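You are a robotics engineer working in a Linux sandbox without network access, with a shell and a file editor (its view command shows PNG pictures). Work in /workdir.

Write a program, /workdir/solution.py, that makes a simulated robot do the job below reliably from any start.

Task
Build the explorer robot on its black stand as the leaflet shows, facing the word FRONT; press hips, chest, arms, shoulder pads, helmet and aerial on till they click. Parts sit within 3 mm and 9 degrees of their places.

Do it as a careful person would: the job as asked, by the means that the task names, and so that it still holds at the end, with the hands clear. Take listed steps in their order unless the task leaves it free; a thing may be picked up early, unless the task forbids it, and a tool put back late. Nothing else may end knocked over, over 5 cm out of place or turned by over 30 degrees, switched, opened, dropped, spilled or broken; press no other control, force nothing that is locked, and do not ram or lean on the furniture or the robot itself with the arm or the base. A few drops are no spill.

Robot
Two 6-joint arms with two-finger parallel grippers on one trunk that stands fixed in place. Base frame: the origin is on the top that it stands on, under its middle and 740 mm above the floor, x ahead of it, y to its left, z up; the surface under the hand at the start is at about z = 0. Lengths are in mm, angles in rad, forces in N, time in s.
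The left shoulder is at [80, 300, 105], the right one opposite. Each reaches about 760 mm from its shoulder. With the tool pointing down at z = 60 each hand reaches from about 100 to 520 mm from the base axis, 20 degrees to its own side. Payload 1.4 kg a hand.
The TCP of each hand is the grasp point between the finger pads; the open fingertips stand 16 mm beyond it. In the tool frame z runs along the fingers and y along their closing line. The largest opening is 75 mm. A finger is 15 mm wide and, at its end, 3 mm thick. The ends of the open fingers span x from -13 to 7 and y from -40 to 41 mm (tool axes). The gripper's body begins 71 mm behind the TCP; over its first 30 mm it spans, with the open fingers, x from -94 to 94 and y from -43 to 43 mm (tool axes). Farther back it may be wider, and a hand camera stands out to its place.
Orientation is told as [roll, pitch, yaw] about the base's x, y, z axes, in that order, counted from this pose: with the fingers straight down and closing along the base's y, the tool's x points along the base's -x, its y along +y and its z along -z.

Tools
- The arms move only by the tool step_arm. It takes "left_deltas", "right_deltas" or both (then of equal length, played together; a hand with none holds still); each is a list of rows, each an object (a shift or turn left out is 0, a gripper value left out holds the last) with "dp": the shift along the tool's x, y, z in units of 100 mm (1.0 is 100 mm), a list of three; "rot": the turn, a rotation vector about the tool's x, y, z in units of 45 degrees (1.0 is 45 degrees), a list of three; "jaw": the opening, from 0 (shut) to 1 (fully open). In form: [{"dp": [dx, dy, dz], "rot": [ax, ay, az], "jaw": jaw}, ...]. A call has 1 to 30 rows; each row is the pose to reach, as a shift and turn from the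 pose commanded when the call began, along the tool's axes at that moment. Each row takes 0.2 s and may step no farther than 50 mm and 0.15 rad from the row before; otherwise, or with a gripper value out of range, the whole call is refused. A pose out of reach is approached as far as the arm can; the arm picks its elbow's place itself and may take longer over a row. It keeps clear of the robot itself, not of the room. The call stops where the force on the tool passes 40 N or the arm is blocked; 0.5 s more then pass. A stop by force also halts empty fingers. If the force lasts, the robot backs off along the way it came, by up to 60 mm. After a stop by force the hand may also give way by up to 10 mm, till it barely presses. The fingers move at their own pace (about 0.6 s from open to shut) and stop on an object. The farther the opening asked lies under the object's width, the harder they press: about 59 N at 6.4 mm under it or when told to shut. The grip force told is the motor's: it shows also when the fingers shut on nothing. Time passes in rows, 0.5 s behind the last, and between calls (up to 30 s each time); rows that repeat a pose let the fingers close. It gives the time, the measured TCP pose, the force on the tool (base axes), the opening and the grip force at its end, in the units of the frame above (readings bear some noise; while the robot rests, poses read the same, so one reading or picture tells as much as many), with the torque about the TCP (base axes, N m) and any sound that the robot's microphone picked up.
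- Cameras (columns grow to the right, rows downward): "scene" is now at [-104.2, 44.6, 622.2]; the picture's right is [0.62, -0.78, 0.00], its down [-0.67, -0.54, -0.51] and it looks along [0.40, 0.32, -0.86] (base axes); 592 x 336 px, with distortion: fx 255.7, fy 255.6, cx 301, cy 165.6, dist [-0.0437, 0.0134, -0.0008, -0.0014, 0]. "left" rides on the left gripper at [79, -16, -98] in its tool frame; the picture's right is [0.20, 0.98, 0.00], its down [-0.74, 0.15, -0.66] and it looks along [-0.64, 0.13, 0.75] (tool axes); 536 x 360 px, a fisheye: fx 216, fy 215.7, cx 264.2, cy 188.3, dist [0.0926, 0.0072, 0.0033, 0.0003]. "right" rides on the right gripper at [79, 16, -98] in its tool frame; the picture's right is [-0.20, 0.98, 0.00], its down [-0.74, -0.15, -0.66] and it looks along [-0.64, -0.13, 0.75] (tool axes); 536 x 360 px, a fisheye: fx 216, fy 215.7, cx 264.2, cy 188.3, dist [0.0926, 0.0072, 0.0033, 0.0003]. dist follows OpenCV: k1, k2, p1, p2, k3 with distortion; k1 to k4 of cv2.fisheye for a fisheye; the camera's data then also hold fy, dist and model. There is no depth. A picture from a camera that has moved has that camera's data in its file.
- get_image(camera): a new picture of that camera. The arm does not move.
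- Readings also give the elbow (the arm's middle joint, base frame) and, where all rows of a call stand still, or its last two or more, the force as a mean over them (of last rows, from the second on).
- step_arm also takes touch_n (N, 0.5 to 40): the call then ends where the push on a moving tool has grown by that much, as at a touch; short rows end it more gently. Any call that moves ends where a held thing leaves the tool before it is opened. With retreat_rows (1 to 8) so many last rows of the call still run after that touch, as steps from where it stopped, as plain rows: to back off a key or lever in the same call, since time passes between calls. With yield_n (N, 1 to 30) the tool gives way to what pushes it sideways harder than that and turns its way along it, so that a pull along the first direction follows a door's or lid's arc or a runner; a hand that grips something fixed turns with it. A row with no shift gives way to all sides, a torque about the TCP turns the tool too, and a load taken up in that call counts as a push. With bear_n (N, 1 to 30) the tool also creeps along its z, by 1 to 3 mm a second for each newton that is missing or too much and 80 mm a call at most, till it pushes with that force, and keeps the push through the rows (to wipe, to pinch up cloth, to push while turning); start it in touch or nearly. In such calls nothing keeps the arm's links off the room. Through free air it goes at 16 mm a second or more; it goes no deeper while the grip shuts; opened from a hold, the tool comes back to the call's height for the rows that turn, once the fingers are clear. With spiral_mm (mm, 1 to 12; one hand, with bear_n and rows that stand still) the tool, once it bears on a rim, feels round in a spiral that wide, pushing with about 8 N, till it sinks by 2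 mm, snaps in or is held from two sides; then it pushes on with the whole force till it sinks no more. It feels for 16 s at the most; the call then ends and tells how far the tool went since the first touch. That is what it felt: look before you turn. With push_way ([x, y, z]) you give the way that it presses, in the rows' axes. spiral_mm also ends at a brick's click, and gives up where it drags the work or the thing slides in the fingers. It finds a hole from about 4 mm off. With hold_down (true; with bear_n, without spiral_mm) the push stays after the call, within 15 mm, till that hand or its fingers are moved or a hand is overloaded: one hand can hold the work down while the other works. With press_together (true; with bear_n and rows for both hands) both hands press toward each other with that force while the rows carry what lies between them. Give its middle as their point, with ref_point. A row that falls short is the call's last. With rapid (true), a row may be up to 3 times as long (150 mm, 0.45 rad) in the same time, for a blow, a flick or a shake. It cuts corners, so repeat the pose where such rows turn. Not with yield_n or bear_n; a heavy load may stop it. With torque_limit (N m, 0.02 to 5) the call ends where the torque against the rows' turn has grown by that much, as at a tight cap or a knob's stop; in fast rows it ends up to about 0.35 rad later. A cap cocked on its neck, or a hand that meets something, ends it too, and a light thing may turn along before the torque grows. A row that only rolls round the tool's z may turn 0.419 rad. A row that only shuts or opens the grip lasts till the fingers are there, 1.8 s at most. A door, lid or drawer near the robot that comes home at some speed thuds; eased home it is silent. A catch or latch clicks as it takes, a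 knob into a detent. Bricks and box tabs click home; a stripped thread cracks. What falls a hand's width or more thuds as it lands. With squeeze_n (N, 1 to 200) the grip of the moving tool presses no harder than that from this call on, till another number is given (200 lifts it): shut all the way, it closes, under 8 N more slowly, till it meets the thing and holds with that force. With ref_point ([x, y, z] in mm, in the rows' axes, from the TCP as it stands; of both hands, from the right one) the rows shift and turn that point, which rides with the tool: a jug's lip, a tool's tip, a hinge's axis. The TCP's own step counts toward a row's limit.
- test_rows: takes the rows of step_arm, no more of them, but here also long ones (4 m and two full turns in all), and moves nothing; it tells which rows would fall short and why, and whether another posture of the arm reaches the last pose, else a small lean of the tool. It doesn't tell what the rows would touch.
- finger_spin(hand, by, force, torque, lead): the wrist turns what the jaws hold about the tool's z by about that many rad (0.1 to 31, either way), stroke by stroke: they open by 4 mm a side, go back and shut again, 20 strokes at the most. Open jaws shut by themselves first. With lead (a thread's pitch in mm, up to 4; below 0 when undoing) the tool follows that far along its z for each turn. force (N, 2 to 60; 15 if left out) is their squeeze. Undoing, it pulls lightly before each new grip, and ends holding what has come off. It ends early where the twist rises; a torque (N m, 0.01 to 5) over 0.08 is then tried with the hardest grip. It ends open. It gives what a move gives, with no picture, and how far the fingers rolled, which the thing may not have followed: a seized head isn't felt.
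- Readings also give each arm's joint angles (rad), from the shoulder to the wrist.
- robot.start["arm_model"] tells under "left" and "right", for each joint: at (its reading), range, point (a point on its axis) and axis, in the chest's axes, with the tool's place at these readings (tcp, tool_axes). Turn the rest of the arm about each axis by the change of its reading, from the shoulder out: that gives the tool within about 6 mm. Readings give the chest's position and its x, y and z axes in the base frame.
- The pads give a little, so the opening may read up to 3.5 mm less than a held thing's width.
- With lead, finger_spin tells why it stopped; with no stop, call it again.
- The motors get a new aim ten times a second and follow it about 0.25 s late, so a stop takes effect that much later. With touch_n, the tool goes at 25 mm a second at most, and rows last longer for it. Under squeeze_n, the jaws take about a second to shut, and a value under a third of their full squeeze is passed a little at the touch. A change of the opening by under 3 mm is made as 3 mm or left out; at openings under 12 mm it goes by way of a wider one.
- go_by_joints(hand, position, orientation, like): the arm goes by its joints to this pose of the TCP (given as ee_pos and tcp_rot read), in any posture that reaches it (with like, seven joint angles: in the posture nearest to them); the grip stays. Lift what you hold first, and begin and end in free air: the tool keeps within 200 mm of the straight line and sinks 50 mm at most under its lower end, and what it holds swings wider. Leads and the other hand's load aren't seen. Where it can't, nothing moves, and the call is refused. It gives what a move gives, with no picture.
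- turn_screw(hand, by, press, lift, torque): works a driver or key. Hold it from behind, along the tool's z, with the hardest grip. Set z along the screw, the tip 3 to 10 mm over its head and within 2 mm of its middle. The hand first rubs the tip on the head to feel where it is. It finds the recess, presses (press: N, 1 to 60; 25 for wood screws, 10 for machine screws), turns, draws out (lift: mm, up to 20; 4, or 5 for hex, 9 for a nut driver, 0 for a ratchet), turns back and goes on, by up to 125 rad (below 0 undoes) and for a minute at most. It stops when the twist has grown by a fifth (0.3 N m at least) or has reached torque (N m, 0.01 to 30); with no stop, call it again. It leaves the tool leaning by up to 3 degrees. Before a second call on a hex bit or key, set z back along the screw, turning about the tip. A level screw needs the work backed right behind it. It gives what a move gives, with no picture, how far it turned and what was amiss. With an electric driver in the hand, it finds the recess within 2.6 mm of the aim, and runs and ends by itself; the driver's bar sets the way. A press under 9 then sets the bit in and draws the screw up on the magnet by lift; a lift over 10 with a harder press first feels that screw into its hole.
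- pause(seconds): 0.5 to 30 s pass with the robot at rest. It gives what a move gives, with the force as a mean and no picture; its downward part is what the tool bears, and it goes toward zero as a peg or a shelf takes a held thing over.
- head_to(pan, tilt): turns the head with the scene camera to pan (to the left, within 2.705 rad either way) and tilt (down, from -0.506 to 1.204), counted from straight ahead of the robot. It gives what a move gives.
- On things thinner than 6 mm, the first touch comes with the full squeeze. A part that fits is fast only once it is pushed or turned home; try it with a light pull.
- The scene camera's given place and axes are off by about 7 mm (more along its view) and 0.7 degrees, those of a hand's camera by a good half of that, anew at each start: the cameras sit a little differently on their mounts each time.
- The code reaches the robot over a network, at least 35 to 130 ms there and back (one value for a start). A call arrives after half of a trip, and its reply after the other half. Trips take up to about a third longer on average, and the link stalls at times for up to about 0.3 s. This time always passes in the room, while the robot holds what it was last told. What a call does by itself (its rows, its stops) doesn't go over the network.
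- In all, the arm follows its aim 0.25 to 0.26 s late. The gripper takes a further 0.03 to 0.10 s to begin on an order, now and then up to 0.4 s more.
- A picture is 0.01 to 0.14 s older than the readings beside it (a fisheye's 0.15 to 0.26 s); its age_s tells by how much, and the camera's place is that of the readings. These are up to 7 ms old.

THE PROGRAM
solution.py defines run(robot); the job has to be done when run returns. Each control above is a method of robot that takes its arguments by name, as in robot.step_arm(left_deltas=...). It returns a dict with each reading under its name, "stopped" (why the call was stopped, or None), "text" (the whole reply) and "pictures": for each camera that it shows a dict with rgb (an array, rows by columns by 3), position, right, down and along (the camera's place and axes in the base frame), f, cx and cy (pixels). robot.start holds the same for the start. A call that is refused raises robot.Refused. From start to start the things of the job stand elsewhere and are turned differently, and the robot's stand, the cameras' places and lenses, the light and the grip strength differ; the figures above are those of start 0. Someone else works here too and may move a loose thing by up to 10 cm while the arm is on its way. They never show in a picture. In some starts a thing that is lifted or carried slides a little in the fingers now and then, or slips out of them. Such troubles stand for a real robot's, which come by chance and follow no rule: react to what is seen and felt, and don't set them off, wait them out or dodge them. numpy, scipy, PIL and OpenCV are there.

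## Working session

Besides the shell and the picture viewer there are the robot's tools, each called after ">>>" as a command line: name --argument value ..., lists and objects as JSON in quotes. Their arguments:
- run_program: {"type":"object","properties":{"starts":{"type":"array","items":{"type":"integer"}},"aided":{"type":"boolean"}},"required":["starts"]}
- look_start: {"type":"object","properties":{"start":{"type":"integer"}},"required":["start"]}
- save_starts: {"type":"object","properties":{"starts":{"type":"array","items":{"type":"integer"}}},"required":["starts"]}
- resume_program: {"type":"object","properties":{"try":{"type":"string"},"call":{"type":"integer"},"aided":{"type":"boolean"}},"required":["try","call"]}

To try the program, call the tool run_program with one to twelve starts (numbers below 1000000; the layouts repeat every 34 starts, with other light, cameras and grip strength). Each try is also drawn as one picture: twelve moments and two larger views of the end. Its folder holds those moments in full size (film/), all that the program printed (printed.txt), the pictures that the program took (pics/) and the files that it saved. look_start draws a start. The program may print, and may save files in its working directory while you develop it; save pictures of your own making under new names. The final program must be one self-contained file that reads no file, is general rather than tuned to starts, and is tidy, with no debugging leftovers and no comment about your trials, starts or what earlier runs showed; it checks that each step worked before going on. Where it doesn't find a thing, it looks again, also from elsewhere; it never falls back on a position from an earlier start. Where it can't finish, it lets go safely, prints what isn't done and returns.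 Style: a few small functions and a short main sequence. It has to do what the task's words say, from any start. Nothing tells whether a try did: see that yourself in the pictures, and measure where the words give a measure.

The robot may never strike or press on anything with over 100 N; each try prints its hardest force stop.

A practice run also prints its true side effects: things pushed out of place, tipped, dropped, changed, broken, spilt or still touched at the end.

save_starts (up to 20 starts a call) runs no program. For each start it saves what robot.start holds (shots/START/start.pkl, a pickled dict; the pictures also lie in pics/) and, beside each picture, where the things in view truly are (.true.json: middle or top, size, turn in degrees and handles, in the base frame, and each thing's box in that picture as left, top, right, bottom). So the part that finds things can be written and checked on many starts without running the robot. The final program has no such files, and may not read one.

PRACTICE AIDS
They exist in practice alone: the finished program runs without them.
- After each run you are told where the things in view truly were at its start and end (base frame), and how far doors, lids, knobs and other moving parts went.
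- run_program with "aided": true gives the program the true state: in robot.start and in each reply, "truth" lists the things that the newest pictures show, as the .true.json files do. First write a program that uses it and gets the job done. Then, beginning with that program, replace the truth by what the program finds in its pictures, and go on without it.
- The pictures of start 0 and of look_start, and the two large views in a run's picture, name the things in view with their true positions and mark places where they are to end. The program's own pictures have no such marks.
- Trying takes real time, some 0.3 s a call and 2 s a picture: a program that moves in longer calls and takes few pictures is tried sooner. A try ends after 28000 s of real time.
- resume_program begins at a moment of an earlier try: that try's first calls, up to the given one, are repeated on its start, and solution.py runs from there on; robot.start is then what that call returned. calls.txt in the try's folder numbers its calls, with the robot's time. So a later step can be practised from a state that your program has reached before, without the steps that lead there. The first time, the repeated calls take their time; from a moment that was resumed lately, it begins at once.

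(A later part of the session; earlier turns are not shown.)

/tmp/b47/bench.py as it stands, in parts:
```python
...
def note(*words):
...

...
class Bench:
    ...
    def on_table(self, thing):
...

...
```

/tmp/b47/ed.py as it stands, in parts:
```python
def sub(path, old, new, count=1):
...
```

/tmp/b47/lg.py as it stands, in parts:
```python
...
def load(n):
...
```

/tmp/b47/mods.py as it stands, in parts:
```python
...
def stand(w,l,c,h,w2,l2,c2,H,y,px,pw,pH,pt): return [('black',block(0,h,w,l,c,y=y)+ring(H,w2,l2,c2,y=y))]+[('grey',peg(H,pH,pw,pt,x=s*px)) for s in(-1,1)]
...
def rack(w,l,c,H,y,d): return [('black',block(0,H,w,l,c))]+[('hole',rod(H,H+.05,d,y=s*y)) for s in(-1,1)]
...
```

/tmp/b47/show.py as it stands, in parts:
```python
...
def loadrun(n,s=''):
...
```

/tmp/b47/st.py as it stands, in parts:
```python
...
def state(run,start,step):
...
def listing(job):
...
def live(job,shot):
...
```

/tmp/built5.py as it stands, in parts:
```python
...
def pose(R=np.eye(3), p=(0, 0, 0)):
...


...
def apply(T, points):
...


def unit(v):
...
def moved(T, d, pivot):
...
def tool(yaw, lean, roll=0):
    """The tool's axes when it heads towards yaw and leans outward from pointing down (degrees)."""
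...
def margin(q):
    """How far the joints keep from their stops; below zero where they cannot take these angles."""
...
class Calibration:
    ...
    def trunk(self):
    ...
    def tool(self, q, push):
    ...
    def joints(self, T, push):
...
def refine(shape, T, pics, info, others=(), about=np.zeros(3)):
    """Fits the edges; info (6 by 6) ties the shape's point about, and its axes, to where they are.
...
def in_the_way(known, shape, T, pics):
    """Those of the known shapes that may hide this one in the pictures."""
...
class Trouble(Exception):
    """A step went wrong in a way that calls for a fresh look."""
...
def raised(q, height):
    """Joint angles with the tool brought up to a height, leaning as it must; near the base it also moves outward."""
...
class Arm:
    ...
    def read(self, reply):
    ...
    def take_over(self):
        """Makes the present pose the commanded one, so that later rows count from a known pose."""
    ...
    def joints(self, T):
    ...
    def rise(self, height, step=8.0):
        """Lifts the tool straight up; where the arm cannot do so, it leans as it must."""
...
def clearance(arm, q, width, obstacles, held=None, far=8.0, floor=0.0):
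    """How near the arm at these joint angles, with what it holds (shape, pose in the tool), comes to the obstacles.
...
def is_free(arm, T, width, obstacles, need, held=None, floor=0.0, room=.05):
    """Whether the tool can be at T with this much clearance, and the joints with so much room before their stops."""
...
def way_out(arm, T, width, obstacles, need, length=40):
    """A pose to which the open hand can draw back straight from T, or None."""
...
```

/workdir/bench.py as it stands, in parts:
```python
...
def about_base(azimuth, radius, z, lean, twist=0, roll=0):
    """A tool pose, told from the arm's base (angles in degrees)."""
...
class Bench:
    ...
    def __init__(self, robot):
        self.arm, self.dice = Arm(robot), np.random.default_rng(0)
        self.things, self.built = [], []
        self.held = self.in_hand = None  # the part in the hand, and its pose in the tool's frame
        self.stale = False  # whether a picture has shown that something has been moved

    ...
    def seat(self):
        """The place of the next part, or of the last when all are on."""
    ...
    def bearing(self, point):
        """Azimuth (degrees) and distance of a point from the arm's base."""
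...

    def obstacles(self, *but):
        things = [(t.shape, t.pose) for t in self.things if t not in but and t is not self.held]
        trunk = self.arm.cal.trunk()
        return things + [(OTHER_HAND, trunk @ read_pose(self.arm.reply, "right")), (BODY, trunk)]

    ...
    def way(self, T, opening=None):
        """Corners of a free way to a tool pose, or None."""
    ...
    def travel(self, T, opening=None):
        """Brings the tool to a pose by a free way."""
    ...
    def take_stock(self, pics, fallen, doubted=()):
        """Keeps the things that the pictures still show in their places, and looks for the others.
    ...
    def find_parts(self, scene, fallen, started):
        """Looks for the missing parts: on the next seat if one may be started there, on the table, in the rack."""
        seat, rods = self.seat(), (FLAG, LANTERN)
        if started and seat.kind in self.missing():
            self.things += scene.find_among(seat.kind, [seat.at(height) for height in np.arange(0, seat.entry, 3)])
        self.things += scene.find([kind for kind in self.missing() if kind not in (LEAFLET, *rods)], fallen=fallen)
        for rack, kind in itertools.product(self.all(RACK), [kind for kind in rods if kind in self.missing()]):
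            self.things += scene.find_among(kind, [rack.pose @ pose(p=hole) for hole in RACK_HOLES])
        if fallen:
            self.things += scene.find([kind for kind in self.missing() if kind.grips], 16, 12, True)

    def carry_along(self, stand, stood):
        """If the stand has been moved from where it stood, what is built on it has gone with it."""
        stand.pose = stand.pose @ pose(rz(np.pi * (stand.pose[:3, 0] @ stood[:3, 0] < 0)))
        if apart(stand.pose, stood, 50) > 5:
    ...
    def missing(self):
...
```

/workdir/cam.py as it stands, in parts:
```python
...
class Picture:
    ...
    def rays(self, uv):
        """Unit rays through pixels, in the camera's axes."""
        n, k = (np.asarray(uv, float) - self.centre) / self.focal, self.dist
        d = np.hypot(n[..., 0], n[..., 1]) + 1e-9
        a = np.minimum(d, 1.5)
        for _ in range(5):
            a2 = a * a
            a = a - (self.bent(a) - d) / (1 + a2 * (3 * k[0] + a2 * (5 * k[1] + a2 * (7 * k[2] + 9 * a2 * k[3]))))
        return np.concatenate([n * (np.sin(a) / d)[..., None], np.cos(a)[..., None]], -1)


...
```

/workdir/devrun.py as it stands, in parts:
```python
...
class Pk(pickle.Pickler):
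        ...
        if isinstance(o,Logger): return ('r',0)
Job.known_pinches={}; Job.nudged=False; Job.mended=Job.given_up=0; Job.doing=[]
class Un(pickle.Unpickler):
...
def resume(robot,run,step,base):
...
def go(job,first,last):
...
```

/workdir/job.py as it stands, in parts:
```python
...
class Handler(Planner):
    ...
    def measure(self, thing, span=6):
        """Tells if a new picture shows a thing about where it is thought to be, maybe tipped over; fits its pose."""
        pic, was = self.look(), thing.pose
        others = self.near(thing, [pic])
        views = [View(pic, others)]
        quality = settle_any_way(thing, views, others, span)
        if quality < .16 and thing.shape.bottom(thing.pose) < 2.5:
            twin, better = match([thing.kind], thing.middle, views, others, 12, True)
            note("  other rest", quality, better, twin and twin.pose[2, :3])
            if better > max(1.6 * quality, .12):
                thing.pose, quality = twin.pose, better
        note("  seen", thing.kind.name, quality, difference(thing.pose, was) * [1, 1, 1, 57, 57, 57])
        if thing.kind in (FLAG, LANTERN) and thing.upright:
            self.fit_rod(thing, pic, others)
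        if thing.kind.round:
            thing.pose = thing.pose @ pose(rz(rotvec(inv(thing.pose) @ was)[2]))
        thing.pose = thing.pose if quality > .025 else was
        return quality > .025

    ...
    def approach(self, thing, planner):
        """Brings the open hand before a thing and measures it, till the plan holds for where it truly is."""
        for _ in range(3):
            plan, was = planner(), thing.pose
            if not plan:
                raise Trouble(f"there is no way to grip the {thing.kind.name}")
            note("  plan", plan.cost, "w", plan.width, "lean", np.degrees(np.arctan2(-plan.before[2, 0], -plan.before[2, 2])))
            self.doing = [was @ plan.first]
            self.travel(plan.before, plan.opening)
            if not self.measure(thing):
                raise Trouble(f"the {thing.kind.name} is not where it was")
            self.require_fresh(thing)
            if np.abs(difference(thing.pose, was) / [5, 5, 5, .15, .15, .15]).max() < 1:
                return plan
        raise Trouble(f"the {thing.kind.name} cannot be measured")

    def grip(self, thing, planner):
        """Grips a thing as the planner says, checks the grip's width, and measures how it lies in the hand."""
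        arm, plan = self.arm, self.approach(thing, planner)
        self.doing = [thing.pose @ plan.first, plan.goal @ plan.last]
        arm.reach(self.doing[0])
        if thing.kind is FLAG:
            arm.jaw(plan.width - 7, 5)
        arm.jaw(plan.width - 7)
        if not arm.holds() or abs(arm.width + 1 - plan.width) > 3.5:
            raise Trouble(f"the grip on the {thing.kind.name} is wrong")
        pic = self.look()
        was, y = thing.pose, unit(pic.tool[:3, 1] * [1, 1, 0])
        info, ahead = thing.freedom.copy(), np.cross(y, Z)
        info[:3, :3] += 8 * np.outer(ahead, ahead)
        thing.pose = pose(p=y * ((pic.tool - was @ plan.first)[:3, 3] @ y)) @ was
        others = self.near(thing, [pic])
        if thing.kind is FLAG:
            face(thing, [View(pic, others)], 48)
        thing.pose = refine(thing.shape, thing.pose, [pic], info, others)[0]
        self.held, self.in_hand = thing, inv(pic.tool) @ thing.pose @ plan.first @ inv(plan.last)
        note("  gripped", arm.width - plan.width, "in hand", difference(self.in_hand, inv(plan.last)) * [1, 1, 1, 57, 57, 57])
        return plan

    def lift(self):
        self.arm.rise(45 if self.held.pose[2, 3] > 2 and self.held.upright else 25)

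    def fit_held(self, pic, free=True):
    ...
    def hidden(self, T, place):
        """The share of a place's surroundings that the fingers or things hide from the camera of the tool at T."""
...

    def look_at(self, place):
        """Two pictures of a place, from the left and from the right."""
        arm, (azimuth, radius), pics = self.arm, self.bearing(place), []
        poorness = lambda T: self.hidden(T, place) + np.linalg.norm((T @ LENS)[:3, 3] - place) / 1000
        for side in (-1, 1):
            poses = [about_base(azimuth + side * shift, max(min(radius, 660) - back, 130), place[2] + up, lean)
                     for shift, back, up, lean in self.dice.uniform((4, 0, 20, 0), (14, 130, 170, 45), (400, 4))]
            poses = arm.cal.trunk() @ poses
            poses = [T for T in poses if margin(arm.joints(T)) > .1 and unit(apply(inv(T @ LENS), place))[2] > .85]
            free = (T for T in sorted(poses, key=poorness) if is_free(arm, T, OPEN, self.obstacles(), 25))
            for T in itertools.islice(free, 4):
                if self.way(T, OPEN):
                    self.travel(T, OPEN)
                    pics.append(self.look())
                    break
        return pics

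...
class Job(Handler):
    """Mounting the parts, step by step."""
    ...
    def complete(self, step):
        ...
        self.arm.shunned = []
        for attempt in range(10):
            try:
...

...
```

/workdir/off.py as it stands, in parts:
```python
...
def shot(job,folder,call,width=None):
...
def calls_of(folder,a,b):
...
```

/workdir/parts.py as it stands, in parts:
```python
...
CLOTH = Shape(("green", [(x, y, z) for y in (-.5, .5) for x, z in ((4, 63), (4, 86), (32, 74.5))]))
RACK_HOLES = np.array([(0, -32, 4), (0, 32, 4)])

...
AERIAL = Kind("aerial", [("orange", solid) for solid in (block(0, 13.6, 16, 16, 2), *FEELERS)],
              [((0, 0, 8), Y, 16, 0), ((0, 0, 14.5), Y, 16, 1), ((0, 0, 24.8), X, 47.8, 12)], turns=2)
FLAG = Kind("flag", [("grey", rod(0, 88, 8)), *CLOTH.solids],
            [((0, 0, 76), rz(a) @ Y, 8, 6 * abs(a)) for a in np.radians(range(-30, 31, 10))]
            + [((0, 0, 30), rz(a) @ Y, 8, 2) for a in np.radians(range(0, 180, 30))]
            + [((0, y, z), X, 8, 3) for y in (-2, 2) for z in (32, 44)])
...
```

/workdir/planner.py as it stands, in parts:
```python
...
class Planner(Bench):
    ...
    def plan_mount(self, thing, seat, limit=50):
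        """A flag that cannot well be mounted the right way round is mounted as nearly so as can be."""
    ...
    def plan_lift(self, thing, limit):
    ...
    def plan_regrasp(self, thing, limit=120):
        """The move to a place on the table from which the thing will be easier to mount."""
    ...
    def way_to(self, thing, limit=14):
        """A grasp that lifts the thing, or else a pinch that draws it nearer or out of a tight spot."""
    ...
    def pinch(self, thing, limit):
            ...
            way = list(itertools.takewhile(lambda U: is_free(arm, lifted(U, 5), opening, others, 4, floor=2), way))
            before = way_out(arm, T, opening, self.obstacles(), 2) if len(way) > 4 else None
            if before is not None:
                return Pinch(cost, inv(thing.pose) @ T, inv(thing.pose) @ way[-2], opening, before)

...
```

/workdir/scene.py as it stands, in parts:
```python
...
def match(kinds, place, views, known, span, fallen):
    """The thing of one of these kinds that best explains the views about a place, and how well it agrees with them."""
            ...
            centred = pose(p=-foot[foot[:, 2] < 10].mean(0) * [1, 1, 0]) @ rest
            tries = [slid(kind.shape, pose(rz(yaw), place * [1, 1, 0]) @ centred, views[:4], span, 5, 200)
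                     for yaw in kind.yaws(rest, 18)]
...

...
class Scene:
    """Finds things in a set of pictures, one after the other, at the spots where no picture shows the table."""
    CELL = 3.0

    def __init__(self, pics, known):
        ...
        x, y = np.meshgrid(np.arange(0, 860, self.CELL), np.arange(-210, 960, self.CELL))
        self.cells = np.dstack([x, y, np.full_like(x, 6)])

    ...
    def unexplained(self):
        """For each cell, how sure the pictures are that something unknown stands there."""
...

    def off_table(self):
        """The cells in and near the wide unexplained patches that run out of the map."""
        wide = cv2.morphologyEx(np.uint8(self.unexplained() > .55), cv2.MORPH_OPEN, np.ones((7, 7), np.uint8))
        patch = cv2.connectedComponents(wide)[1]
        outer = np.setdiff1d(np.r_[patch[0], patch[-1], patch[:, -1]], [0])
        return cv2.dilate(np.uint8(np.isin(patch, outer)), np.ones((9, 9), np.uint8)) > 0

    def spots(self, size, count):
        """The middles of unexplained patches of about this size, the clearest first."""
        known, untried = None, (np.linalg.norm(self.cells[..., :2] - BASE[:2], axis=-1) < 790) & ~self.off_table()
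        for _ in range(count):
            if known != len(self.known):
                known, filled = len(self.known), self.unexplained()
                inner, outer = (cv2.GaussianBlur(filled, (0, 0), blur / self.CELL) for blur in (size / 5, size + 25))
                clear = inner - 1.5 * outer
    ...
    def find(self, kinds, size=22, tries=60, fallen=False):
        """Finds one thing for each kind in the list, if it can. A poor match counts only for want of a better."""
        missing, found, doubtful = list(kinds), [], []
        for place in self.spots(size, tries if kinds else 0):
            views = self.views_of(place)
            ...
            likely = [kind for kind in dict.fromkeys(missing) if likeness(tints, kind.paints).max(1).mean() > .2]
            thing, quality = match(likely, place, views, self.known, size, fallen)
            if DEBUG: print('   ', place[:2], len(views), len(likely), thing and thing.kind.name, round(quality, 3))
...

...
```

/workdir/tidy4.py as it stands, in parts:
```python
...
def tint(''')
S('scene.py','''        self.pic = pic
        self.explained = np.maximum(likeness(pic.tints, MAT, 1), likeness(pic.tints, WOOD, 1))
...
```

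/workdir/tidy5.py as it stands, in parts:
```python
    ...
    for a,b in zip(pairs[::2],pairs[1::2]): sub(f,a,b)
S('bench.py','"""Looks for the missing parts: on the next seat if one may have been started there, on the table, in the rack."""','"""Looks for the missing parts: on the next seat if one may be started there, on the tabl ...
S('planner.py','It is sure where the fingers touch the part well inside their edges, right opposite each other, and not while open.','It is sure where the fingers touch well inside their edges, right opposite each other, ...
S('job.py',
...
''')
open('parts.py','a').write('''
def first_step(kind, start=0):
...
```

```bash
cd /workdir && cat > t206.py <<'EOF'
from st import *
import glob,collections
def aligned(kind,H):
    y=H[1,:3]; axes=[s*S[:3,:3]@a for _,a,_,_ in kind.grips for s in(1,-1) for S in kind.spins]
    a=max(axes,key=lambda a:a@y); w=np.cross(H[:3,:3]@a,Y)
    return moved(H,np.r_[0*Z,w],3*Z),w
R=collections.defaultdict(list)
for run,start in [(66,68),(66,145),(66,47),(60,66),(60,58),(60,57),(60,60),(60,56),(60,59),(68,210926),(63,111),(63,34),(63,43),(63,62),(63,77)]:
    try: shots,log=loadrun(run,start); job=state(run,start,0)
    except Exception as e: print(run,start,e); continue
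    last=None
    for i,s in enumerate(shots):
        name=s[2]
        if not name or last==name: last=name; continue
        last=name; kind=ALL[name]
        if kind in (FLAG,TANK,LANTERN): continue
        A,w=aligned(kind,s[3]); pic=live(job,s); out=[]
        others=[(ALL[n].shape,T) for n,T in s[1] if n!=name]
        for H in (s[3],A):
            V=pic.tool@H; grip=inv(H)[:3,3]; oth=in_the_way(others,kind.shape,V,[pic])
            for _ in range(3): V,s2,_n=refine(kind.shape,V,[pic],np.diag([.3]*3+[100]*3),oth,grip)
            out.append((s2,*np.degrees(aligned(kind,inv(pic.tool)@V)[1])[[0,2]]))
        s2,a,b=max(out)
        if s2>.2: R[name].append((*np.degrees(w)[[0,2]],a,b))
for k,v in R.items():
    v=np.array(v); e,f=v[:,:2],v[:,2:]; rms=lambda d:np.sqrt((d**2).sum(1).mean())
    print('%-13s %3d mean est %s free %s | rms free-est %.2f free-aligned %.2f free-half %.2f | max %.1f %.1f %.1f'%(k,len(v),e.mean(0).round(1),f.mean(0).round(1),rms(f-e),rms(f),rms(f-e/2),*[np.linalg.norm(d,axis=1).max() for d in(f-e,f,f-e/2)]))
EOF
python3 t206.py
```

```text
boot           23 mean est [0.4 0.3] free [0.7 0.2] | rms free-est 0.74 free-aligned 1.04 free-half 0.78 | max 1.8 1.7 1.7
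shin           20 mean est [0.7 0.6] free [0.8 1.1] | rms free-est 0.76 free-aligned 1.59 free-half 1.06 | max 1.3 3.3 2.3
thigh          20 mean est [ 0.2 -0. ] free [ 0.1 -0.1] | rms free-est 0.98 free-aligned 1.11 free-half 0.95 | max 3.0 3.4 3.2
hips            9 mean est [-0.2 -0.2] free [-0.6 -0.1] | rms free-est 0.48 free-aligned 0.67 free-half 0.51 | max 0.9 1.1 0.9
left arm       19 mean est [0.  0.3] free [ 0.1 -0.1] | rms free-est 1.47 free-aligned 0.77 free-half 0.90 | max 5.1 1.5 3.0
waist           9 mean est [-0.4 -0.3] free [-0.2 -0.2] | rms free-est 0.59 free-aligned 1.00 free-half 0.68 | max 0.9 1.9 1.3
chest          16 mean est [0.8 1. ] free [1.4 0.3] | rms free-est 1.35 free-aligned 2.19 free-half 1.55 | max 2.3 4.3 2.8
helmet         12 mean est [-0.1  0.2] free [-0.1  0.1] | rms free-est 1.02 free-aligned 1.38 free-half 1.08 | max 1.7 2.3 2.0
aerial         22 mean est [0.2 0.3] free [0.3 0.2] | rms free-est 1.98 free-aligned 1.88 free-half 1.61 | max 6.3 5.7 4.5
right arm      14 mean est [-0.7 -0.4] free [-0.3 -0.2] | rms free-est 1.11 free-aligned 1.00 free-half 0.86 | max 2.2 1.7 1.8
shoulder pad   22 mean est [0.6 0.9] free [0.3 0.2] | rms free-est 1.85 free-aligned 1.13 free-half 1.14 | max 4.3 2.4 2.3
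backpack        9 mean est [ 0. -0.] free [-0.3 -0.2] | rms free-est 0.65 free-aligned 0.95 free-half 0.75 | max 1.4 1.9 1.3
```

```bash
cd /workdir && cat dryall.sh; cat dry.py 2>/dev/null | head -80
```

```text
#!/bin/bash
# dry planner on the given RUN:start list; output in /tmp/dry
export OMP_NUM_THREADS=1 OPENBLAS_NUM_THREADS=1
printf '%s\n' "$@" | xargs -P2 -I{} bash -c '( time python3 /workdir/t99.py {} ) > /tmp/dry/{}.txt 2>&1'
```

```bash
cd /workdir && cat t99.py; cat > t207.py <<'EOF'
from off import *
job=state(68,210926,16); F='067_start210926'
job.things=[t for t in job.things if t.kind not in(HELMET,AERIAL)]
cs=calls_of(F,649,674); print(cs)
pics=[shot(job,F,c) for c in cs]
job.arm.q=pics[-1].q; job.arm.width=pics[-1].width
job.take_stock(pics,True); listing(job)
del job.arm.snap
Pk(open('/tmp/tight.pkl','wb')).dump(job)
EOF
python3 t207.py
```

```text
"""dry planner from the state 0 of a run: t99.py RUN:start [step]"""
from st import *
import t10
from t10 import Dry
t10.V='-v' in sys.argv
def poke_cost(job,thing):
    arm, corner = job.arm, np.array([FINGER[0][2], 0, FINGER[0][0]])
    top = thing.pose @ pose(p=thing.shape.high * Z)
    for h in (0,180,90,270):
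        poses = np.array([top @ pose(tool(h, lean)) @ pose(p=-corner) for lean in range(0, 73, 6)])
        c=comfort(arm, poses) + comfort(arm, lifted(poses, 25))
        print('    poke',h,c.round(1),[round(clearance(arm, arm.joints(lifted(T, 15)), 16, job.obstacles()),1) if k<np.inf else None for T,k in zip(poses,c)])
if __name__=='__main__':
    run,start=map(int,sys.argv[1].split(':')); first=int(sys.argv[2]) if len(sys.argv)>2 and sys.argv[2]!='-v' else 0
    job=state(run,start,first); job.__class__=Dry
    if os.environ.get('OFF'):
        d=float(os.environ['OFF'])-job.arm.cal.x[3]; job.arm.cal.x[3]+=d; job.arm.cal.x[18]+=300*d
    print('stand',job.all(STAND)[0].pose[:3,3],job.bearing(job.all(STAND)[0].middle)); listing(job)
    for step in range(first,20):
        try:
            job.build()

        except Trouble as e:
            print('  FAIL',step,repr(e)); s=job.seat(); t=[t for t in job.loose() if t.kind is s.kind][0]; t.pose=s.at(); job.built.append(t)
[650, 652, 654, 656, 658, 660, 662, 664, 666, 668, 670, 672, 674]
found 23 missing [] [('aerial', 337.0, 283.0, [0.0, 0.0, 1.0]), ('helmet', 583.0, 293.0, [-1.0, 0.0, 0.0])]
   stand [439. 248.   0.] up [-0. -0.  1.] yaw -134 az/r -7 377
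   leaflet [557.  57.  -0.] up [-0. -0.  1.] yaw -137 az/r -26 554
   rack [227. -40.   0.] up [-0.  0.  1.] yaw 43 az/r -64 384
   flag [249. -63.   4.] up [-0.1  0.   1. ] yaw -136 az/r -64 419
   lantern [204. -17.   4.] up [0. 0. 1.] yaw -135 az/r -65 353
   aerial [337. 283.   0.] up [0. 0. 1.] yaw -57 az/r -4 274
   helmet [583. 293.  16.] up [-1.  0.  0.] yaw -74 az/r -2 510
```

```bash
cd /workdir && cat t10.py; cat > t208.py <<'EOF'
from off import *
u=Un(open('/tmp/tight.pkl','rb')); u.robot=None; job=CUR['job']=u.load()
arm=job.arm; h=job.all(HELMET)[0]; place=h.middle
azimuth,radius=job.bearing(place); print(place,azimuth,radius,'clear now',clearance(arm,arm.q,arm.width,job.obstacles(),far=40))
for side in(-1,1):
    poses = [about_base(azimuth + side * shift, max(min(radius, 660) - back, 130), place[2] + up, lean)
             for shift, back, up, lean in job.dice.uniform((4, 0, 20, 0), (14, 130, 170, 45), (400, 4))]
    poses = arm.cal.trunk() @ poses
    poses = [T for T in poses if margin(arm.joints(T)) > .1 and unit(apply(inv(T @ LENS), place))[2] > .85]
    free=[T for T in poses if is_free(arm, T, OPEN, job.obstacles(), 25)]
    print(side,len(poses),len(free),[bool(job.way(T,OPEN)) for T in free[:4]])
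t=time.time(); p=job.plan_mount(h,job.seat(),30); print('mount',p and p.cost)
p=job.way_to(h); print('way_to',type(p).__name__,p and p.cost,p and bool(job.way(p.before,p.opening)),time.time()-t)
p=job.way_to(h,25); print('way_to25',type(p).__name__,p and p.cost,p and bool(job.way(p.before,p.opening)),time.time()-t)
p=job.plan_lift(h,45); print('lift',type(p).__name__,p and p.cost,p and bool(job.way(p.before,p.opening)),time.time()-t)
p=job.plan_regrasp(h); print('regrasp',type(p).__name__,p and p.cost,p and bool(job.way(p.before,p.opening)),time.time()-t)
EOF
python3 t208.py
```

```text
from off import *
import glob
lean=lambda T:round(np.degrees(np.arctan2(-T[2,0],-T[2,2])))
class Dry(Job):
    def move(s,thing,goal,rest):
        p=s.plan_move(thing,goal); print('  ',len(s.built),'move',thing.kind.name,goal[:2,3].round(),'up',goal[2,:3].round(1),'cost %.1f'%p.cost,'w',p.width,'lean',lean(thing.pose@p.first),lean(goal@p.last)); thing.pose=rest
    def drag(s,thing):
        p=s.pinch(thing,25)
        print('  ',len(s.built),'drag',thing.kind.name,'r %.0f'%s.radius(thing),'cost %.1f tilt %.2f w %.0f'%(p.cost,(thing.pose@p.first)[2,1],p.opening-20),'tip z %.0f'%apply(thing.pose@p.first,[1,0,14.7])[2]); thing.pose=thing.pose@p.last@inv(p.first)
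    def rake(s,thing,rake):
        p=s.plan_rake(thing,rake)
        if p and p.goal[2,2]>.97: s.move(rake,p.goal,p.rest)
        elif p: print('  ',len(s.built),'rake r %.0f cost %.1f by %.0f'%(s.radius(thing),p.cost,np.linalg.norm(p.ending))); thing.pose=pose(p=p.ending-10*unit(p.ending))@thing.pose
        return bool(p)
    def nudge(s,start,end,goal):
        print('  ',len(s.built),'nudge',apply(inv(s.all(LEAFLET)[0].pose)@start,FINGERTIP).round(),'lean',lean(start)); s.nudged=True; s.all(LEAFLET)[0].pose=goal
    def mount(s,thing,seat):
        b=s.plan_mount(thing,seat); T=seat.at()@b.last
        if b.cost>8 or V: print('  ',len(s.built),seat.kind.name,'cost %.1f'%b.cost,'w',b.width,'lean',lean(T),'at',b.last[:3,3].round(),'rel',b.ending,'yaw',round(np.degrees(np.arctan2(T[1,1],T[0,1]))-90))
        if thing.kind is FLAG:
            seat=next(w for w in seat.turned(3) if s.release(thing,w,b.last,b.width)); thing.pose=seat.at()
            print('     flag turn %.0f'%np.degrees(seat.yaw),'rel %.0f'%np.degrees(np.arctan2(b.last[0,1],b.last[1,1])),'cost %.1f'%b.cost,b.last[:3,3].round())
            if abs(seat.yaw)>.09: return
        thing.pose=seat.at(); s.built.append(thing)
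def dry(n):
    f=f'/workdir/dry{n}.pkl'
    if not os.path.exists(f):
        arm,pics=load_survey(n); job=Job.__new__(Job); job.arm=arm; job.things=[]; job.built=[]; job.held=None; job.dice=np.random.default_rng(0)
        job.take_stock(arm.calibrate(pics),False); Pk(open(f,'wb')).dump(job)
    job=Un(open(f,'rb')).load(); job.__class__=Dry; job.arm.reply={'right_tcp_rot':[0,0,0],'right_ee_pos':[299,-241,126]}; job.arm.shunned=[]; return job
V='-v' in sys.argv
if __name__=='__main__':
  for n in [int(a) for a in sys.argv[1:] if a!='-v']:
    job=dry(n); print('start',n); t0=time.time()
    for step in range(20):
        try: job.build()
        except Trouble as e: print('  FAIL',step,repr(e)); break
    print('  t %.0f'%(time.time()-t0),flush=True)
[573.691 275.621  16.066] -2.8122552384635227 510.92548376703286 clear now 40
-1 244 0 []
1 194 0 []
mount None
way_to Plan 1.7394096 False 16.60350775718689
way_to25 Plan 1.7394096 False 34.01044678688049
lift Plan 1.7394096 False 50.00006079673767
regrasp Plan 37.09211242198944 True 62.67273306846619
```

```bash
cd /workdir && cat > t209.py <<'EOF'
from st import *
import glob,re
for d in sorted(glob.glob('runs/0[4-6]*')):
    if not os.path.exists(d+'/printed.txt'): continue
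    L=open(d+'/printed.txt').read().split('\n')
    idx=[i for i,l in enumerate(L) if 'held thing left' in l and l.startswith('step')]
    if not idx: continue
    where=[]
    if os.path.exists(d+'/log.pkl'):
        try:
            log=pickle.load(open(d+'/log.pkl','rb'))[1]
            where=[np.round(r['left_ee_pos']).tolist() for n,k,r in log if r.get('stopped') and 'held thing' in r['stopped']]
        except Exception as e: pass
    for n,i in enumerate(idx):
        f=next((l for l in L[i:] if l.startswith('found')),'')
        print(d[5:],L[i][:28],where[n] if n<len(where) else '',f[9:150])
EOF
python3 t209.py
```

```text
040_start12 step 10: stopped in row 3 (l [774.0, 525.0, 81.0] missing [] []
051_start12 step 7: stopped in row 13 (l [675.0, 470.0, 39.0] missing [] []
051_start9 step 7: stopped in row 8 (le [760.0, 454.0, 45.0] missing [] []
052_start12 step 7: stopped in row 10 (l [739.0, 496.0, 64.0] missing [] []
052_start13 step 6: stopped in row 5 (le [594.0, 297.0, 64.0] missing [] [('thigh', 605.0, 285.0, [0.0, 0.0, 1.0])]
052_start13 step 12: stopped in row 12 ( [253.0, 57.0, 286.0] missing [] [('shoulder pad', 291.0, 15.0, [0.0, 0.0, 1.0])]
052_start14 step 5: stopped in row 11 (l [447.0, 136.0, 179.0] missing [] [('thigh', 527.0, 159.0, [-0.0, -1.0, 0.1])]
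053_start15 step 7: stopped in row 9 (le [430.0, 491.0, 179.0] missing [] [('hips', 418.0, 526.0, [0.0, 0.0, 1.0])]
053_start15 step 14: stopped in row 12 ( [232.0, 105.0, 242.0] missing [] [('backpack', 59.0, -205.0, [-0.0, -1.0, -0.0]), ('tank', 454.0, -2.0, [-0.8, 0.6, -0.0])]
053_start16 step 14: stopped in row 19 (  missing [] [('backpack', 412.0, 26.0, [-0.0, -0.0, 1.0])]
053_start17 step 4: stopped in row 7 (le [534.0, 347.0, 182.0] missing [] [('shin', 525.0, 355.0, [-0.0, -1.0, -0.2])]
053_start17 step 10: stopped in row 30 ( [442.0, 390.0, 224.0] missing [] [('helmet', 574.0, 255.0, [-0.8, -0.0, -0.6])]
053_start17 step 14: stopped in row 23 ( [305.0, 118.0, 253.0] missing [] [('backpack', 60.0, -201.0, [-0.0, -1.0, -0.0]), ('tank', 297.0, 57.0, [-0.8, 0.6, 0.0])]
053_start18 step 18: stopped in row 9 (l [417.0, 479.0, 239.0] missing [] [('aerial', 513.0, 545.0, [0.1, 1.0, 0.0])]
054_start20 step 2: stopped in row 6 (le [270.0, 107.0, 47.0] missing ['helmet'] [('boot', 255.0, 105.0, [-0.0, 0.0, 1.0])]
056_start24 step 4: stopped in row 6 (le [392.0, 367.0, 139.0] missing [] [('shin', 401.0, 379.0, [1.0, -0.0, -0.1])]
056_start24 step 10: stopped in row 5 (l [377.0, 566.0, 88.0] missing [] [('right arm', 381.0, 568.0, [-1.0, -0.0, 0.3])]
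056_start24 step 10: stopped in row 22 ( [355.0, 419.0, 156.0] missing [] [('right arm', 343.0, 468.0, [1.0, -0.0, -0.0])]
056_start54 step 1: stopped in row 8 (le [320.0, 594.0, 182.0] missing [] [('boot', 346.0, 604.0, [-0.0, -0.0, 1.0])]
056_start54 step 17: stopped in row 15 ( [381.0, 316.0, 290.0] missing [] [('helmet', 442.0, 325.0, [0.8, 0.1, -0.6])]
060_start56 step 7: stopped in row 6 (le [766.0, 376.0, 58.0] missing [] []
060_start57 step 11: stopped in row 6 (l [150.0, 4.0, 104.0] missing [] [('left arm', 153.0, 31.0, [0.0, -0.0, 1.0]), ('flag', 223.0, -62.0, [-0.1, 0.0, 1.0])]
066_start47 step 18: stopped in row 14 ( [383.0, 453.0, 296.0] missing [] [('aerial', 516.0, 648.0, [-0.0, 1.0, -0.0])]
067_start210926 step 13: stopped in row 6 (l  
067_start210926 step 17: stopped in row 19 (  
067_start210926 step 18: stopped in row 20 (  
067_start607446 step 13: stopped in row 17 (  
067_start607446 step 19: stopped in row 28 (  
067_start764640 step 2: stopped in row 8 (le  
067_start764640 step 14: stopped in row 14 (  
068_start210926 step 7: stopped in row 13 (l [381.0, 438.0, 182.0] missing [] [('hips', 385.0, 459.0, [0.0, 0.0, 1.0])]
```

```bash
uptime
```

```text
 18:02:57 up 19:18,  0 users,  load average: 0.43, 0.40, 0.35
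```

```bash
cd /workdir && python3 - <<'EOF'
from ed import sub
# --- table's edge and the stand's plate
sub('scene.py','''    def off_table(self):
        """The cells in and near the wide unexplained patches that run out of the map."""
        wide = cv2.morphologyEx(np.uint8(self.unexplained() > .55), cv2.MORPH_OPEN, np.ones((7, 7), np.uint8))
        patch = cv2.connectedComponents(wide)[1]
        outer = np.setdiff1d(np.r_[patch[0], patch[-1], patch[:, -1]], [0])
        return cv2.dilate(np.uint8(np.isin(patch, outer)), np.ones((9, 9), np.uint8)) > 0

    def spots(self, size, count):
        """The middles of unexplained patches of about this size, the clearest first."""
        known, untried = None, (np.linalg.norm(self.cells[..., :2] - BASE[:2], axis=-1) < 790) & ~self.off_table()
        for _ in range(count):
            if known != len(self.known):
                known, filled = len(self.known), self.unexplained()
''','''    def include(self, stand):
        """Lifts the cells under the stand's plate onto it."""
        self.cells[stand.shape.gap(stand.pose, self.cells) < 0, 2] += PLATE

    def off_table(self, closely):
        """The cells in and near the wide unexplained patches that run out of the map; if closely, bumps are spared."""
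        width, rim = (cv2.getStructuringElement(cv2.MORPH_ELLIPSE, (n, n)) for n in ((21, 5) if closely else (7, 11)))
        patch = cv2.connectedComponents(cv2.morphologyEx(np.uint8(self.unexplained() > .55), cv2.MORPH_OPEN, width))[1]
        outer = np.setdiff1d(np.r_[patch[0], patch[-1], patch[:, -1]], [0])
        return cv2.dilate(np.uint8(np.isin(patch, outer)), rim) > 0

    def spots(self, size, count, to_edge):
        """The middles of unexplained patches of about this size, the clearest first; maybe up to the table's edge."""
        known, off = None, self.off_table(to_edge)
        untried = (np.linalg.norm(self.cells[..., :2] - BASE[:2], axis=-1) < 790) & ~off
        for _ in range(count):
            if known != len(self.known):
                known, filled = len(self.known), self.unexplained() * ~(off & to_edge)
''')
sub('scene.py','for place in self.spots(size, tries if kinds else 0):','for place in self.spots(size, tries if kinds else 0, fallen):')
sub('scene.py','thing, quality = match(likely, place, views, self.known, size, fallen)','thing, quality = match(likely, place - self.HEIGHT * Z, views, self.known, size, fallen)')
sub('scene.py','''    CELL = 3.0
''','''    CELL, HEIGHT = 3.0, 6.0
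''')
sub('scene.py','np.full_like(x, 6)','np.full_like(x, self.HEIGHT)')
sub('scene.py','pose(rz(yaw), place * [1, 1, 0]) @ centred','pose(rz(yaw), place) @ centred')
sub('job.py','match([thing.kind], thing.middle, views','match([thing.kind], thing.middle * [1, 1, 0], views')
sub('parts.py','''RACK_HOLES = ''','''PLATE = 16  # the height of the stand's plate
RACK_HOLES = ''')
sub('bench.py','''        if fallen:
            self.things += scene.find([kind for kind in self.missing() if kind.grips], 16, 12, True)
''','''        if fallen:
            scene.include(seat.facing)
            self.things += scene.find([kind for kind in self.missing() if kind.grips], 16, 12, True)
        else:
            self.brink = scene.cells[scene.off_table(True)]
''')
sub('bench.py','''on the table, in the rack."""''','''on the table, in the rack.

        Fallen parts are also sought on the stand. When none has fallen, the table's edge is noted."""''')
sub('bench.py','''        self.stale = False  # whether''','''        self.brink = np.zeros((0, 3))  # points that lie beyond the table's edge
        self.stale = False  # whether''')
sub('bench.py','''    def obstacles(self, *but):''','''    def on_table(self, point):
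        return np.linalg.norm((self.brink - point)[:, :2], axis=1).min(initial=np.inf) > 25

    def obstacles(self, *but):''')
sub('planner.py','''            before = way_out(arm, T, opening, self.obstacles(), 2) if len(way) > 4 else None
''','''            worthwhile = len(way) > 4 and self.on_table(apply(way[-2] @ inv(T), thing.middle))
            before = way_out(arm, T, opening, self.obstacles(), 2) if worthwhile else None
''')
# --- viewpoints
sub('job.py','''    def look_at(self, place):
        """Two pictures of a place, from the left and from the right."""
        arm, (azimuth, radius), pics = self.arm, self.bearing(place), []
        poorness = lambda T: self.hidden(T, place) + np.linalg.norm((T @ LENS)[:3, 3] - place) / 1000
        for side in (-1, 1):
            poses = [about_base(azimuth + side * shift, max(min(radius, 660) - back, 130), place[2] + up, lean)
                     for shift, back, up, lean in self.dice.uniform((4, 0, 20, 0), (14, 130, 170, 45), (400, 4))]
            poses = arm.cal.trunk() @ poses
            poses = [T for T in poses if margin(arm.joints(T)) > .1 and unit(apply(inv(T @ LENS), place))[2] > .85]
            free = (T for T in sorted(poses, key=poorness) if is_free(arm, T, OPEN, self.obstacles(), 25))
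            for T in itertools.islice(free, 4):
''','''    def viewpoints(self, place, side):
        """Free tool poses on one side of a place from which the camera sees it: near ones, then ones farther aside."""
        arm, (azimuth, radius) = self.arm, self.bearing(place)
        poorness = lambda T: self.hidden(T, place) + np.linalg.norm((T @ LENS)[:3, 3] - place) / 1000
        for widest, twist in ((14, 0), (36, 80)):
            choices = self.dice.uniform((4, 0, 20, 0, -twist), (widest, 130, 170, 45, twist), (400, 5))
            poses = [about_base(azimuth + side * shift, max(min(radius, 660) - back, 130), place[2] + up, *angles)
                     for shift, back, up, *angles in choices]
            poses = arm.cal.trunk() @ poses
            poses = [T for T in poses if margin(arm.joints(T)) > .1 and unit(apply(inv(T @ LENS), place))[2] > .85]
            yield from (T for T in sorted(poses, key=poorness) if is_free(arm, T, OPEN, self.obstacles(), 25))

    def look_at(self, place):
        """Two pictures of a place, from the left and from the right."""
        pics = []
        for side in (-1, 1):
            for T in itertools.islice(self.viewpoints(place, side), 4):
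''')
# --- a plan without a way is shunned at once
sub('job.py','''        for _ in range(3):
            plan, was = planner(), thing.pose
''','''        for _ in range(5):
            plan, was = planner(), thing.pose
''')
sub('job.py','''            self.doing = [was @ plan.first]
            self.travel(plan.before, plan.opening)
''','''            self.doing = [was @ plan.first]
            if not self.way(plan.before, plan.opening):
                self.arm.shunned += self.doing
                continue
            self.travel(plan.before, plan.opening)
''')
sub('job.py','''raise Trouble(f"the {thing.kind.name} cannot be measured")''','''raise Trouble(f"the hand cannot get at the {thing.kind.name}")''')
# --- in hand
sub('job.py','''        note("  gripped",''','''        if not thing.kind.round and thing.kind is not FLAG:
            askew = np.cross(self.in_hand[:3, :3] @ plan.last[:3, 1], Y)
            self.in_hand = moved(self.in_hand, np.r_[0 * Z, askew / 2], apply(self.in_hand, thing.shape.middle))
        note("  gripped",''')
sub('job.py','''checks the grip's width, and measures how it lies in the hand."""''','''checks the grip's width, and measures how it lies in the hand.

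        Flat sides lie square to the fingers, so a fit that shows them askew is only half believed."""''')
sub('job.py','''        self.arm.rise(45 if self.held.pose[2, 3] > 2 and self.held.upright else 25)
''','''        """Lifts the held part out of its hole or off the table, as far as the figure leaves room for the hand."""
        arm, figure = self.arm, [(thing.shape, thing.pose) for thing in self.built]
        heights = (45, 25, 15) if self.held.pose[2, 3] > 2 and self.held.upright else (25, 15)
        room = lambda height: clearance(arm, raised(arm.q, fk(arm.q)[2, 3] + height), arm.width, figure)
        arm.rise(next((height for height in heights if room(height) > 0), 8))
''')
sub('job.py','for attempt in range(10):','for attempt in range(12):')
sub('devrun.py','Job.known_pinches={};','Job.brink=np.zeros((0,3)); Job.known_pinches={};')
EOF
cat > t210.py <<'EOF'
from off import *
import scene as S
S.DEBUG=True
F='067_start210926'
cs=calls_of(F,915,1200)
for k in range(0,14*4,14):
    job=state(68,210926,17); job.things=[t for t in job.things if t.kind is not AERIAL]
    pics=[shot(job,F,c) for c in cs[k:k+14]]; t=time.time()
    job.take_stock(pics,True); print('cpu',time.time()-t)
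EOF
python3 t210.py
```

```text
    confirm stand 0.211
    confirm rack 0.15
    confirm flag 0.136
    confirm lantern 0.284
    aerial -0.008
    [420. 795.] 4 1 aerial 0.191
found 23 missing [] [('aerial', 419.0, 785.0, [0.0, 1.0, -0.0])]
cpu 9.411134958267212
    confirm stand 0.23
    confirm rack 0.159
    confirm flag 0.178
    confirm lantern 0.284
    aerial -0.011
    [420. 795.] 5 1 aerial 0.134
    [ 495. -210.] 2 0 None 0
    [441. 810.] 5 1 aerial 0.132
    [123. 543.] 3 0 None 0
    [684. 279.] 2 0 None 0
    [702. 297.] 4 0 None 0
    [816. 408.] 5 0 None 0
    [567. 207.] 3 0 None 0
    [720. 315.] 4 0 None 0
    [804. 432.] 6 0 None 0
    [792. 384.] 3 0 None 0
    [549. 189.] 2 0 None 0
    [ 93. 117.] 2 0 None 0
    [774. 366.] 3 0 None 0
    [57. 72.] 3 0 None 0
    [780. 456.] 6 0 None 0
    [705. 534.] 6 0 None 0
    [636. 603.] 6 0 None 0
    [585. 225.] 2 0 None 0
    [744. 492.] 6 0 None 0
    [657. 582.] 6 0 None 0
    [345. -45.] 6 0 None 0
    [111. 135.] 3 0 None 0
    [426. 438.] 6 0 None 0
    [726. 510.] 6 0 None 0
    [ 468. -210.] 3 0 None 0
    [ 96. 159.] 2 0 None 0
    [132. 153.] 3 0 None 0
    [ 258. -129.] 6 0 None 0
    [411. 771.] 5 1 aerial 0.127
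    [675. 564.] 6 0 None 0
    [222. 240.] 4 0 None 0
    [390. 402.] 5 0 None 0
    [624. 261.] 2 0 None 0
    [360. 372.] 5 0 None 0
    [ 228. -105.] 5 0 None 0
    [363. 243.] 5 0 None 0
found 23 missing [] [('aerial', 419.0, 785.0, [0.0, 1.0, -0.0])]
cpu 10.85057282447815
    confirm stand 0.234
    confirm rack 0.192
    confirm flag 0.163
    confirm lantern 0.267
    aerial -0.01
    [420. 792.] 3 1 aerial 0.209
found 23 missing [] [('aerial', 419.0, 784.0, [-0.0, 1.0, -0.0])]
cpu 8.970471382141113
    confirm stand 0.238
    confirm rack 0.161
    confirm flag 0.164
    confirm lantern 0.3
    aerial -0.011
    [420. 795.] 6 1 aerial 0.179
found 23 missing [] [('aerial', 419.0, 785.0, [0.0, 1.0, -0.0])]
cpu 9.685081481933594
```

```bash
cd /workdir && sed -n 912,917p runs/067_start210926/calls.txt; cat > solution.py <<'EOF'
import sys; sys.path.insert(0,'/workdir')
from devrun import *
_fp=Job.find_parts
def fp(self,scene,fallen,started):
    _fp(self,scene,fallen,started)
    if not len(self.brink): self.brink=scene.cells[scene.off_table(True)]
Job.find_parts=fp
def run(robot):
    job=resume(robot,68,17,915)
    job.arm.read(robot.start); job.arm.take_over(); job.arm.opening=job.arm.width
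    job.things=[t for t in job.things if t.kind is not AERIAL]
    go(job,17,18)
EOF
```

```text
912 2088.9 s get_image
913 2090.8 s step_arm
914 2096.4 s step_arm
915 2097.2 s go_by_joints
916 2102.0 s step_arm
917 2102.2 s get_image
```

>>> resume_program --try "067_start210926" --call 915

```text
start 210926: the program ran to its end; ended at 2386 s after 131 calls; force stops 0; side effects: none; picture: runs/069_start210926/film.png
truly, at the start (base frame, mm): purple boot middle [490.0, 429.0, 8.0], turned -103.0 degrees; white shin middle [384.0, 364.0, 22.0], turned -150.0 degrees; grey thigh middle [572.0, 293.0, 18.0], turned -120.0 degrees; purple boot middle [230.0, 261.0, 8.0], turned -104.0 degrees; white shin middle [338.0, 311.0, 22.0], turned -154.0 degrees; grey thigh middle [320.0, 121.0, 18.0], turned -109.0 degrees; black waist middle [561.0, 400.0, 8.0], turned -164.0 degrees; blue air tank middle [351.0, 58.0, 23.0], turned -143.0 degrees; blue air tank middle [320.0, -56.0, 23.0], turned -118.0 degrees; grey backpack middle [233.0, 105.0, 11.0], turned -163.0 degrees; flag middle [236.0, -78.0, 47.0], turned -135.0 degrees; yellow lantern middle [202.0, -21.0, 33.0], turned -135.0 degrees; white hip block middle [355.0, 482.0, 25.0], turned -136.0 degrees; purple chest middle [669.0, 373.0, 29.0], turned -136.0 degrees; white arm middle [565.0, 590.0, 38.0], turned -111.0 degrees; white arm middle [107.0, 81.0, 38.0], turned -107.0 degrees
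truly, at the end (base frame, mm): purple boot middle [440.0, 270.0, 24.0], turned -134.0 degrees; white shin middle [415.0, 235.0, 54.0], turned -134.0 degrees; grey thigh middle [416.0, 234.0, 94.0], turned -134.0 degrees; purple boot middle [411.0, 239.0, 24.0], turned -134.0 degrees; white shin middle [445.0, 265.0, 54.0], turned -133.0 degrees; grey thigh middle [445.0, 264.0, 94.0], turned -133.0 degrees; black waist middle [431.0, 249.0, 141.0], turned -134.0 degrees; blue air tank middle [440.0, 214.0, 190.0], turned -126.0 degrees; blue air tank middle [465.0, 239.0, 190.0], turned -116.0 degrees; grey backpack middle [453.0, 226.0, 172.0], turned -135.0 degrees; flag middle [236.0, -78.0, 47.0], turned -135.0 degrees; yellow lantern middle [202.0, -21.0, 33.0], turned -135.0 degrees; white hip block middle [430.0, 250.0, 138.0], turned -133.0 degrees; purple chest middle [439.0, 241.0, 178.0], turned -135.0 degrees; white arm middle [451.0, 299.0, 154.0], turned -136.0 degrees; white arm middle [381.0, 229.0, 154.0], turned -135.0 degrees
42  0.05  0.08 -0.79  0.03]
   short [-0.87 -2.98 -1.61]
   short [ 1.67 -0.32  0.9 ]
  gripped -1.3 in hand [-1.16  0.02  0.31  0.06 -1.75 -0.34]
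  H 0.34 98.4
  seen aerial 0.3 [-11.78  -8.24   0.     0.    -0.     2.67]
  plan 11.363914 w 16 lean 52.0
  seen aerial 0.17 [ 0.26 -1.54 -0.   -0.    0.    0.14]
   short [-1.09  1.28  0.84]
   short [0.82 1.16 1.3 ]
  gripped -0.7 in hand [-1.53 -0.11 -0.33 -0.   -0.01 -0.41]
  H 0.3 68.7
  S 0.23 101.2 [-0.25  0.2   0.03 -0.79] at [-3.77  1.02 20.74] rot [-0.05  0.22  0.25]
  H 0.3 69.4
  S 0.27 92.1 [-0.16  0.13  0.03 -0.41] at [ 0.54 -0.68  3.38] rot [-0.77 -0.15 -0.23]
  slid [-0.73 -0.33 -1.55]
  engaged [-1.32 -0.92 -5.75] [-3.  -0.3  0.3]
  H 0.25 69.4
  WHOLE 0.21 76.7 [ 0.13 -0.05  0.03  0.17]
  S 0.25 501.0 [-0.    0.58  0.16  0.99] at [-0.3   0.22 -5.92] rot [-3.54 -0.72 -1.16]
  down [1.05 0.37 1.85] [ 0.5 -1.4  1.3] rot [ 0.09  0.12 -0.24]
  press 19 [-0.3  0.1 16.2] 8 0
  mounted 0.36 [ 0.17 -0.08  0.66  0.07  0.08 -0.13]
```

```bash
cd /workdir; cut -c1-200 runs/069_start210926/printed.txt | head -60
```

```text
17 aerial (call 916) wall 1005 cpu 1
found 23 missing [] [('aerial', 419.0, 786.0, [0.0, 1.0, -0.0])]
found 23 missing [] [('aerial', 420.0, 782.0, [-0.0, 1.0, 0.0])]
  crept [ 0.74  1.41 -1.53]
  pinch aerial 6.14 tilt -0.02 tip z 6.61 17.224487 15.5 by 126.0 miss [ 1.53  2.34 -0.11]
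  carried 15.3 14.2 [-0.82 -0.42  0.6 ]
found 23 missing [] [('aerial', 369.0, 667.0, [-0.0, 1.0, 0.0])]
found 23 missing [] [('aerial', 370.0, 669.0, [-0.0, 1.0, -0.0])]
  crept [-0.22 -1.15 -1.5 ]
  pinch aerial 4.72 tilt -0.03 tip z 4.7 14.929993 15.8 by 70.0 miss [-0.82 -0.75 -1.82]
  carried 15.5 14.4 [-0.19 -0.45  1.94]
found 23 missing [] [('aerial', 386.0, 598.0, [-0.0, 1.0, 0.0])]
  plan 17.407526 w 47.8 lean 22.93
  seen aerial 0.22 [ 1.21 -0.93 -0.06 -0.9   0.34  0.01]
   short [-2.42  2.51  0.7 ]
   short [-0.93  0.66  0.55]
  gripped -1.3 in hand [-0.55  0.3  -0.33  0.53  1.61  0.35]
  H 0.42 89.6
  seen aerial 0.28 [-0.67  1.22  0.01 -0.17  0.38 -0.18]
  plan 24.260235 w 47.8 lean -14.3
  seen aerial 0.23 [-0.04 -0.42  0.05  0.08 -0.79  0.03]
   short [-0.87 -2.98 -1.61]
   short [ 1.67 -0.32  0.9 ]
  gripped -1.3 in hand [-1.16  0.02  0.31  0.06 -1.75 -0.34]
  H 0.34 98.4
  seen aerial 0.3 [-11.78  -8.24   0.     0.    -0.     2.67]
  plan 11.363914 w 16 lean 52.0
  seen aerial 0.17 [ 0.26 -1.54 -0.   -0.    0.    0.14]
   short [-1.09  1.28  0.84]
   short [0.82 1.16 1.3 ]
  gripped -0.7 in hand [-1.53 -0.11 -0.33 -0.   -0.01 -0.41]
  H 0.3 68.7
  S 0.23 101.2 [-0.25  0.2   0.03 -0.79] at [-3.77  1.02 20.74] rot [-0.05  0.22  0.25]
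  H 0.3 69.4
  S 0.27 92.1 [-0.16  0.13  0.03 -0.41] at [ 0.54 -0.68  3.38] rot [-0.77 -0.15 -0.23]
  slid [-0.73 -0.33 -1.55]
  engaged [-1.32 -0.92 -5.75] [-3.  -0.3  0.3]
  H 0.25 69.4
  WHOLE 0.21 76.7 [ 0.13 -0.05  0.03  0.17]
  S 0.25 501.0 [-0.    0.58  0.16  0.99] at [-0.3   0.22 -5.92] rot [-3.54 -0.72 -1.16]
  down [1.05 0.37 1.85] [ 0.5 -1.4  1.3] rot [ 0.09  0.12 -0.24]
  press 19 [-0.3  0.1 16.2] 8 0
  mounted 0.36 [ 0.17 -0.08  0.66  0.07  0.08 -0.13]
                                                                                                                                                                                                        
```

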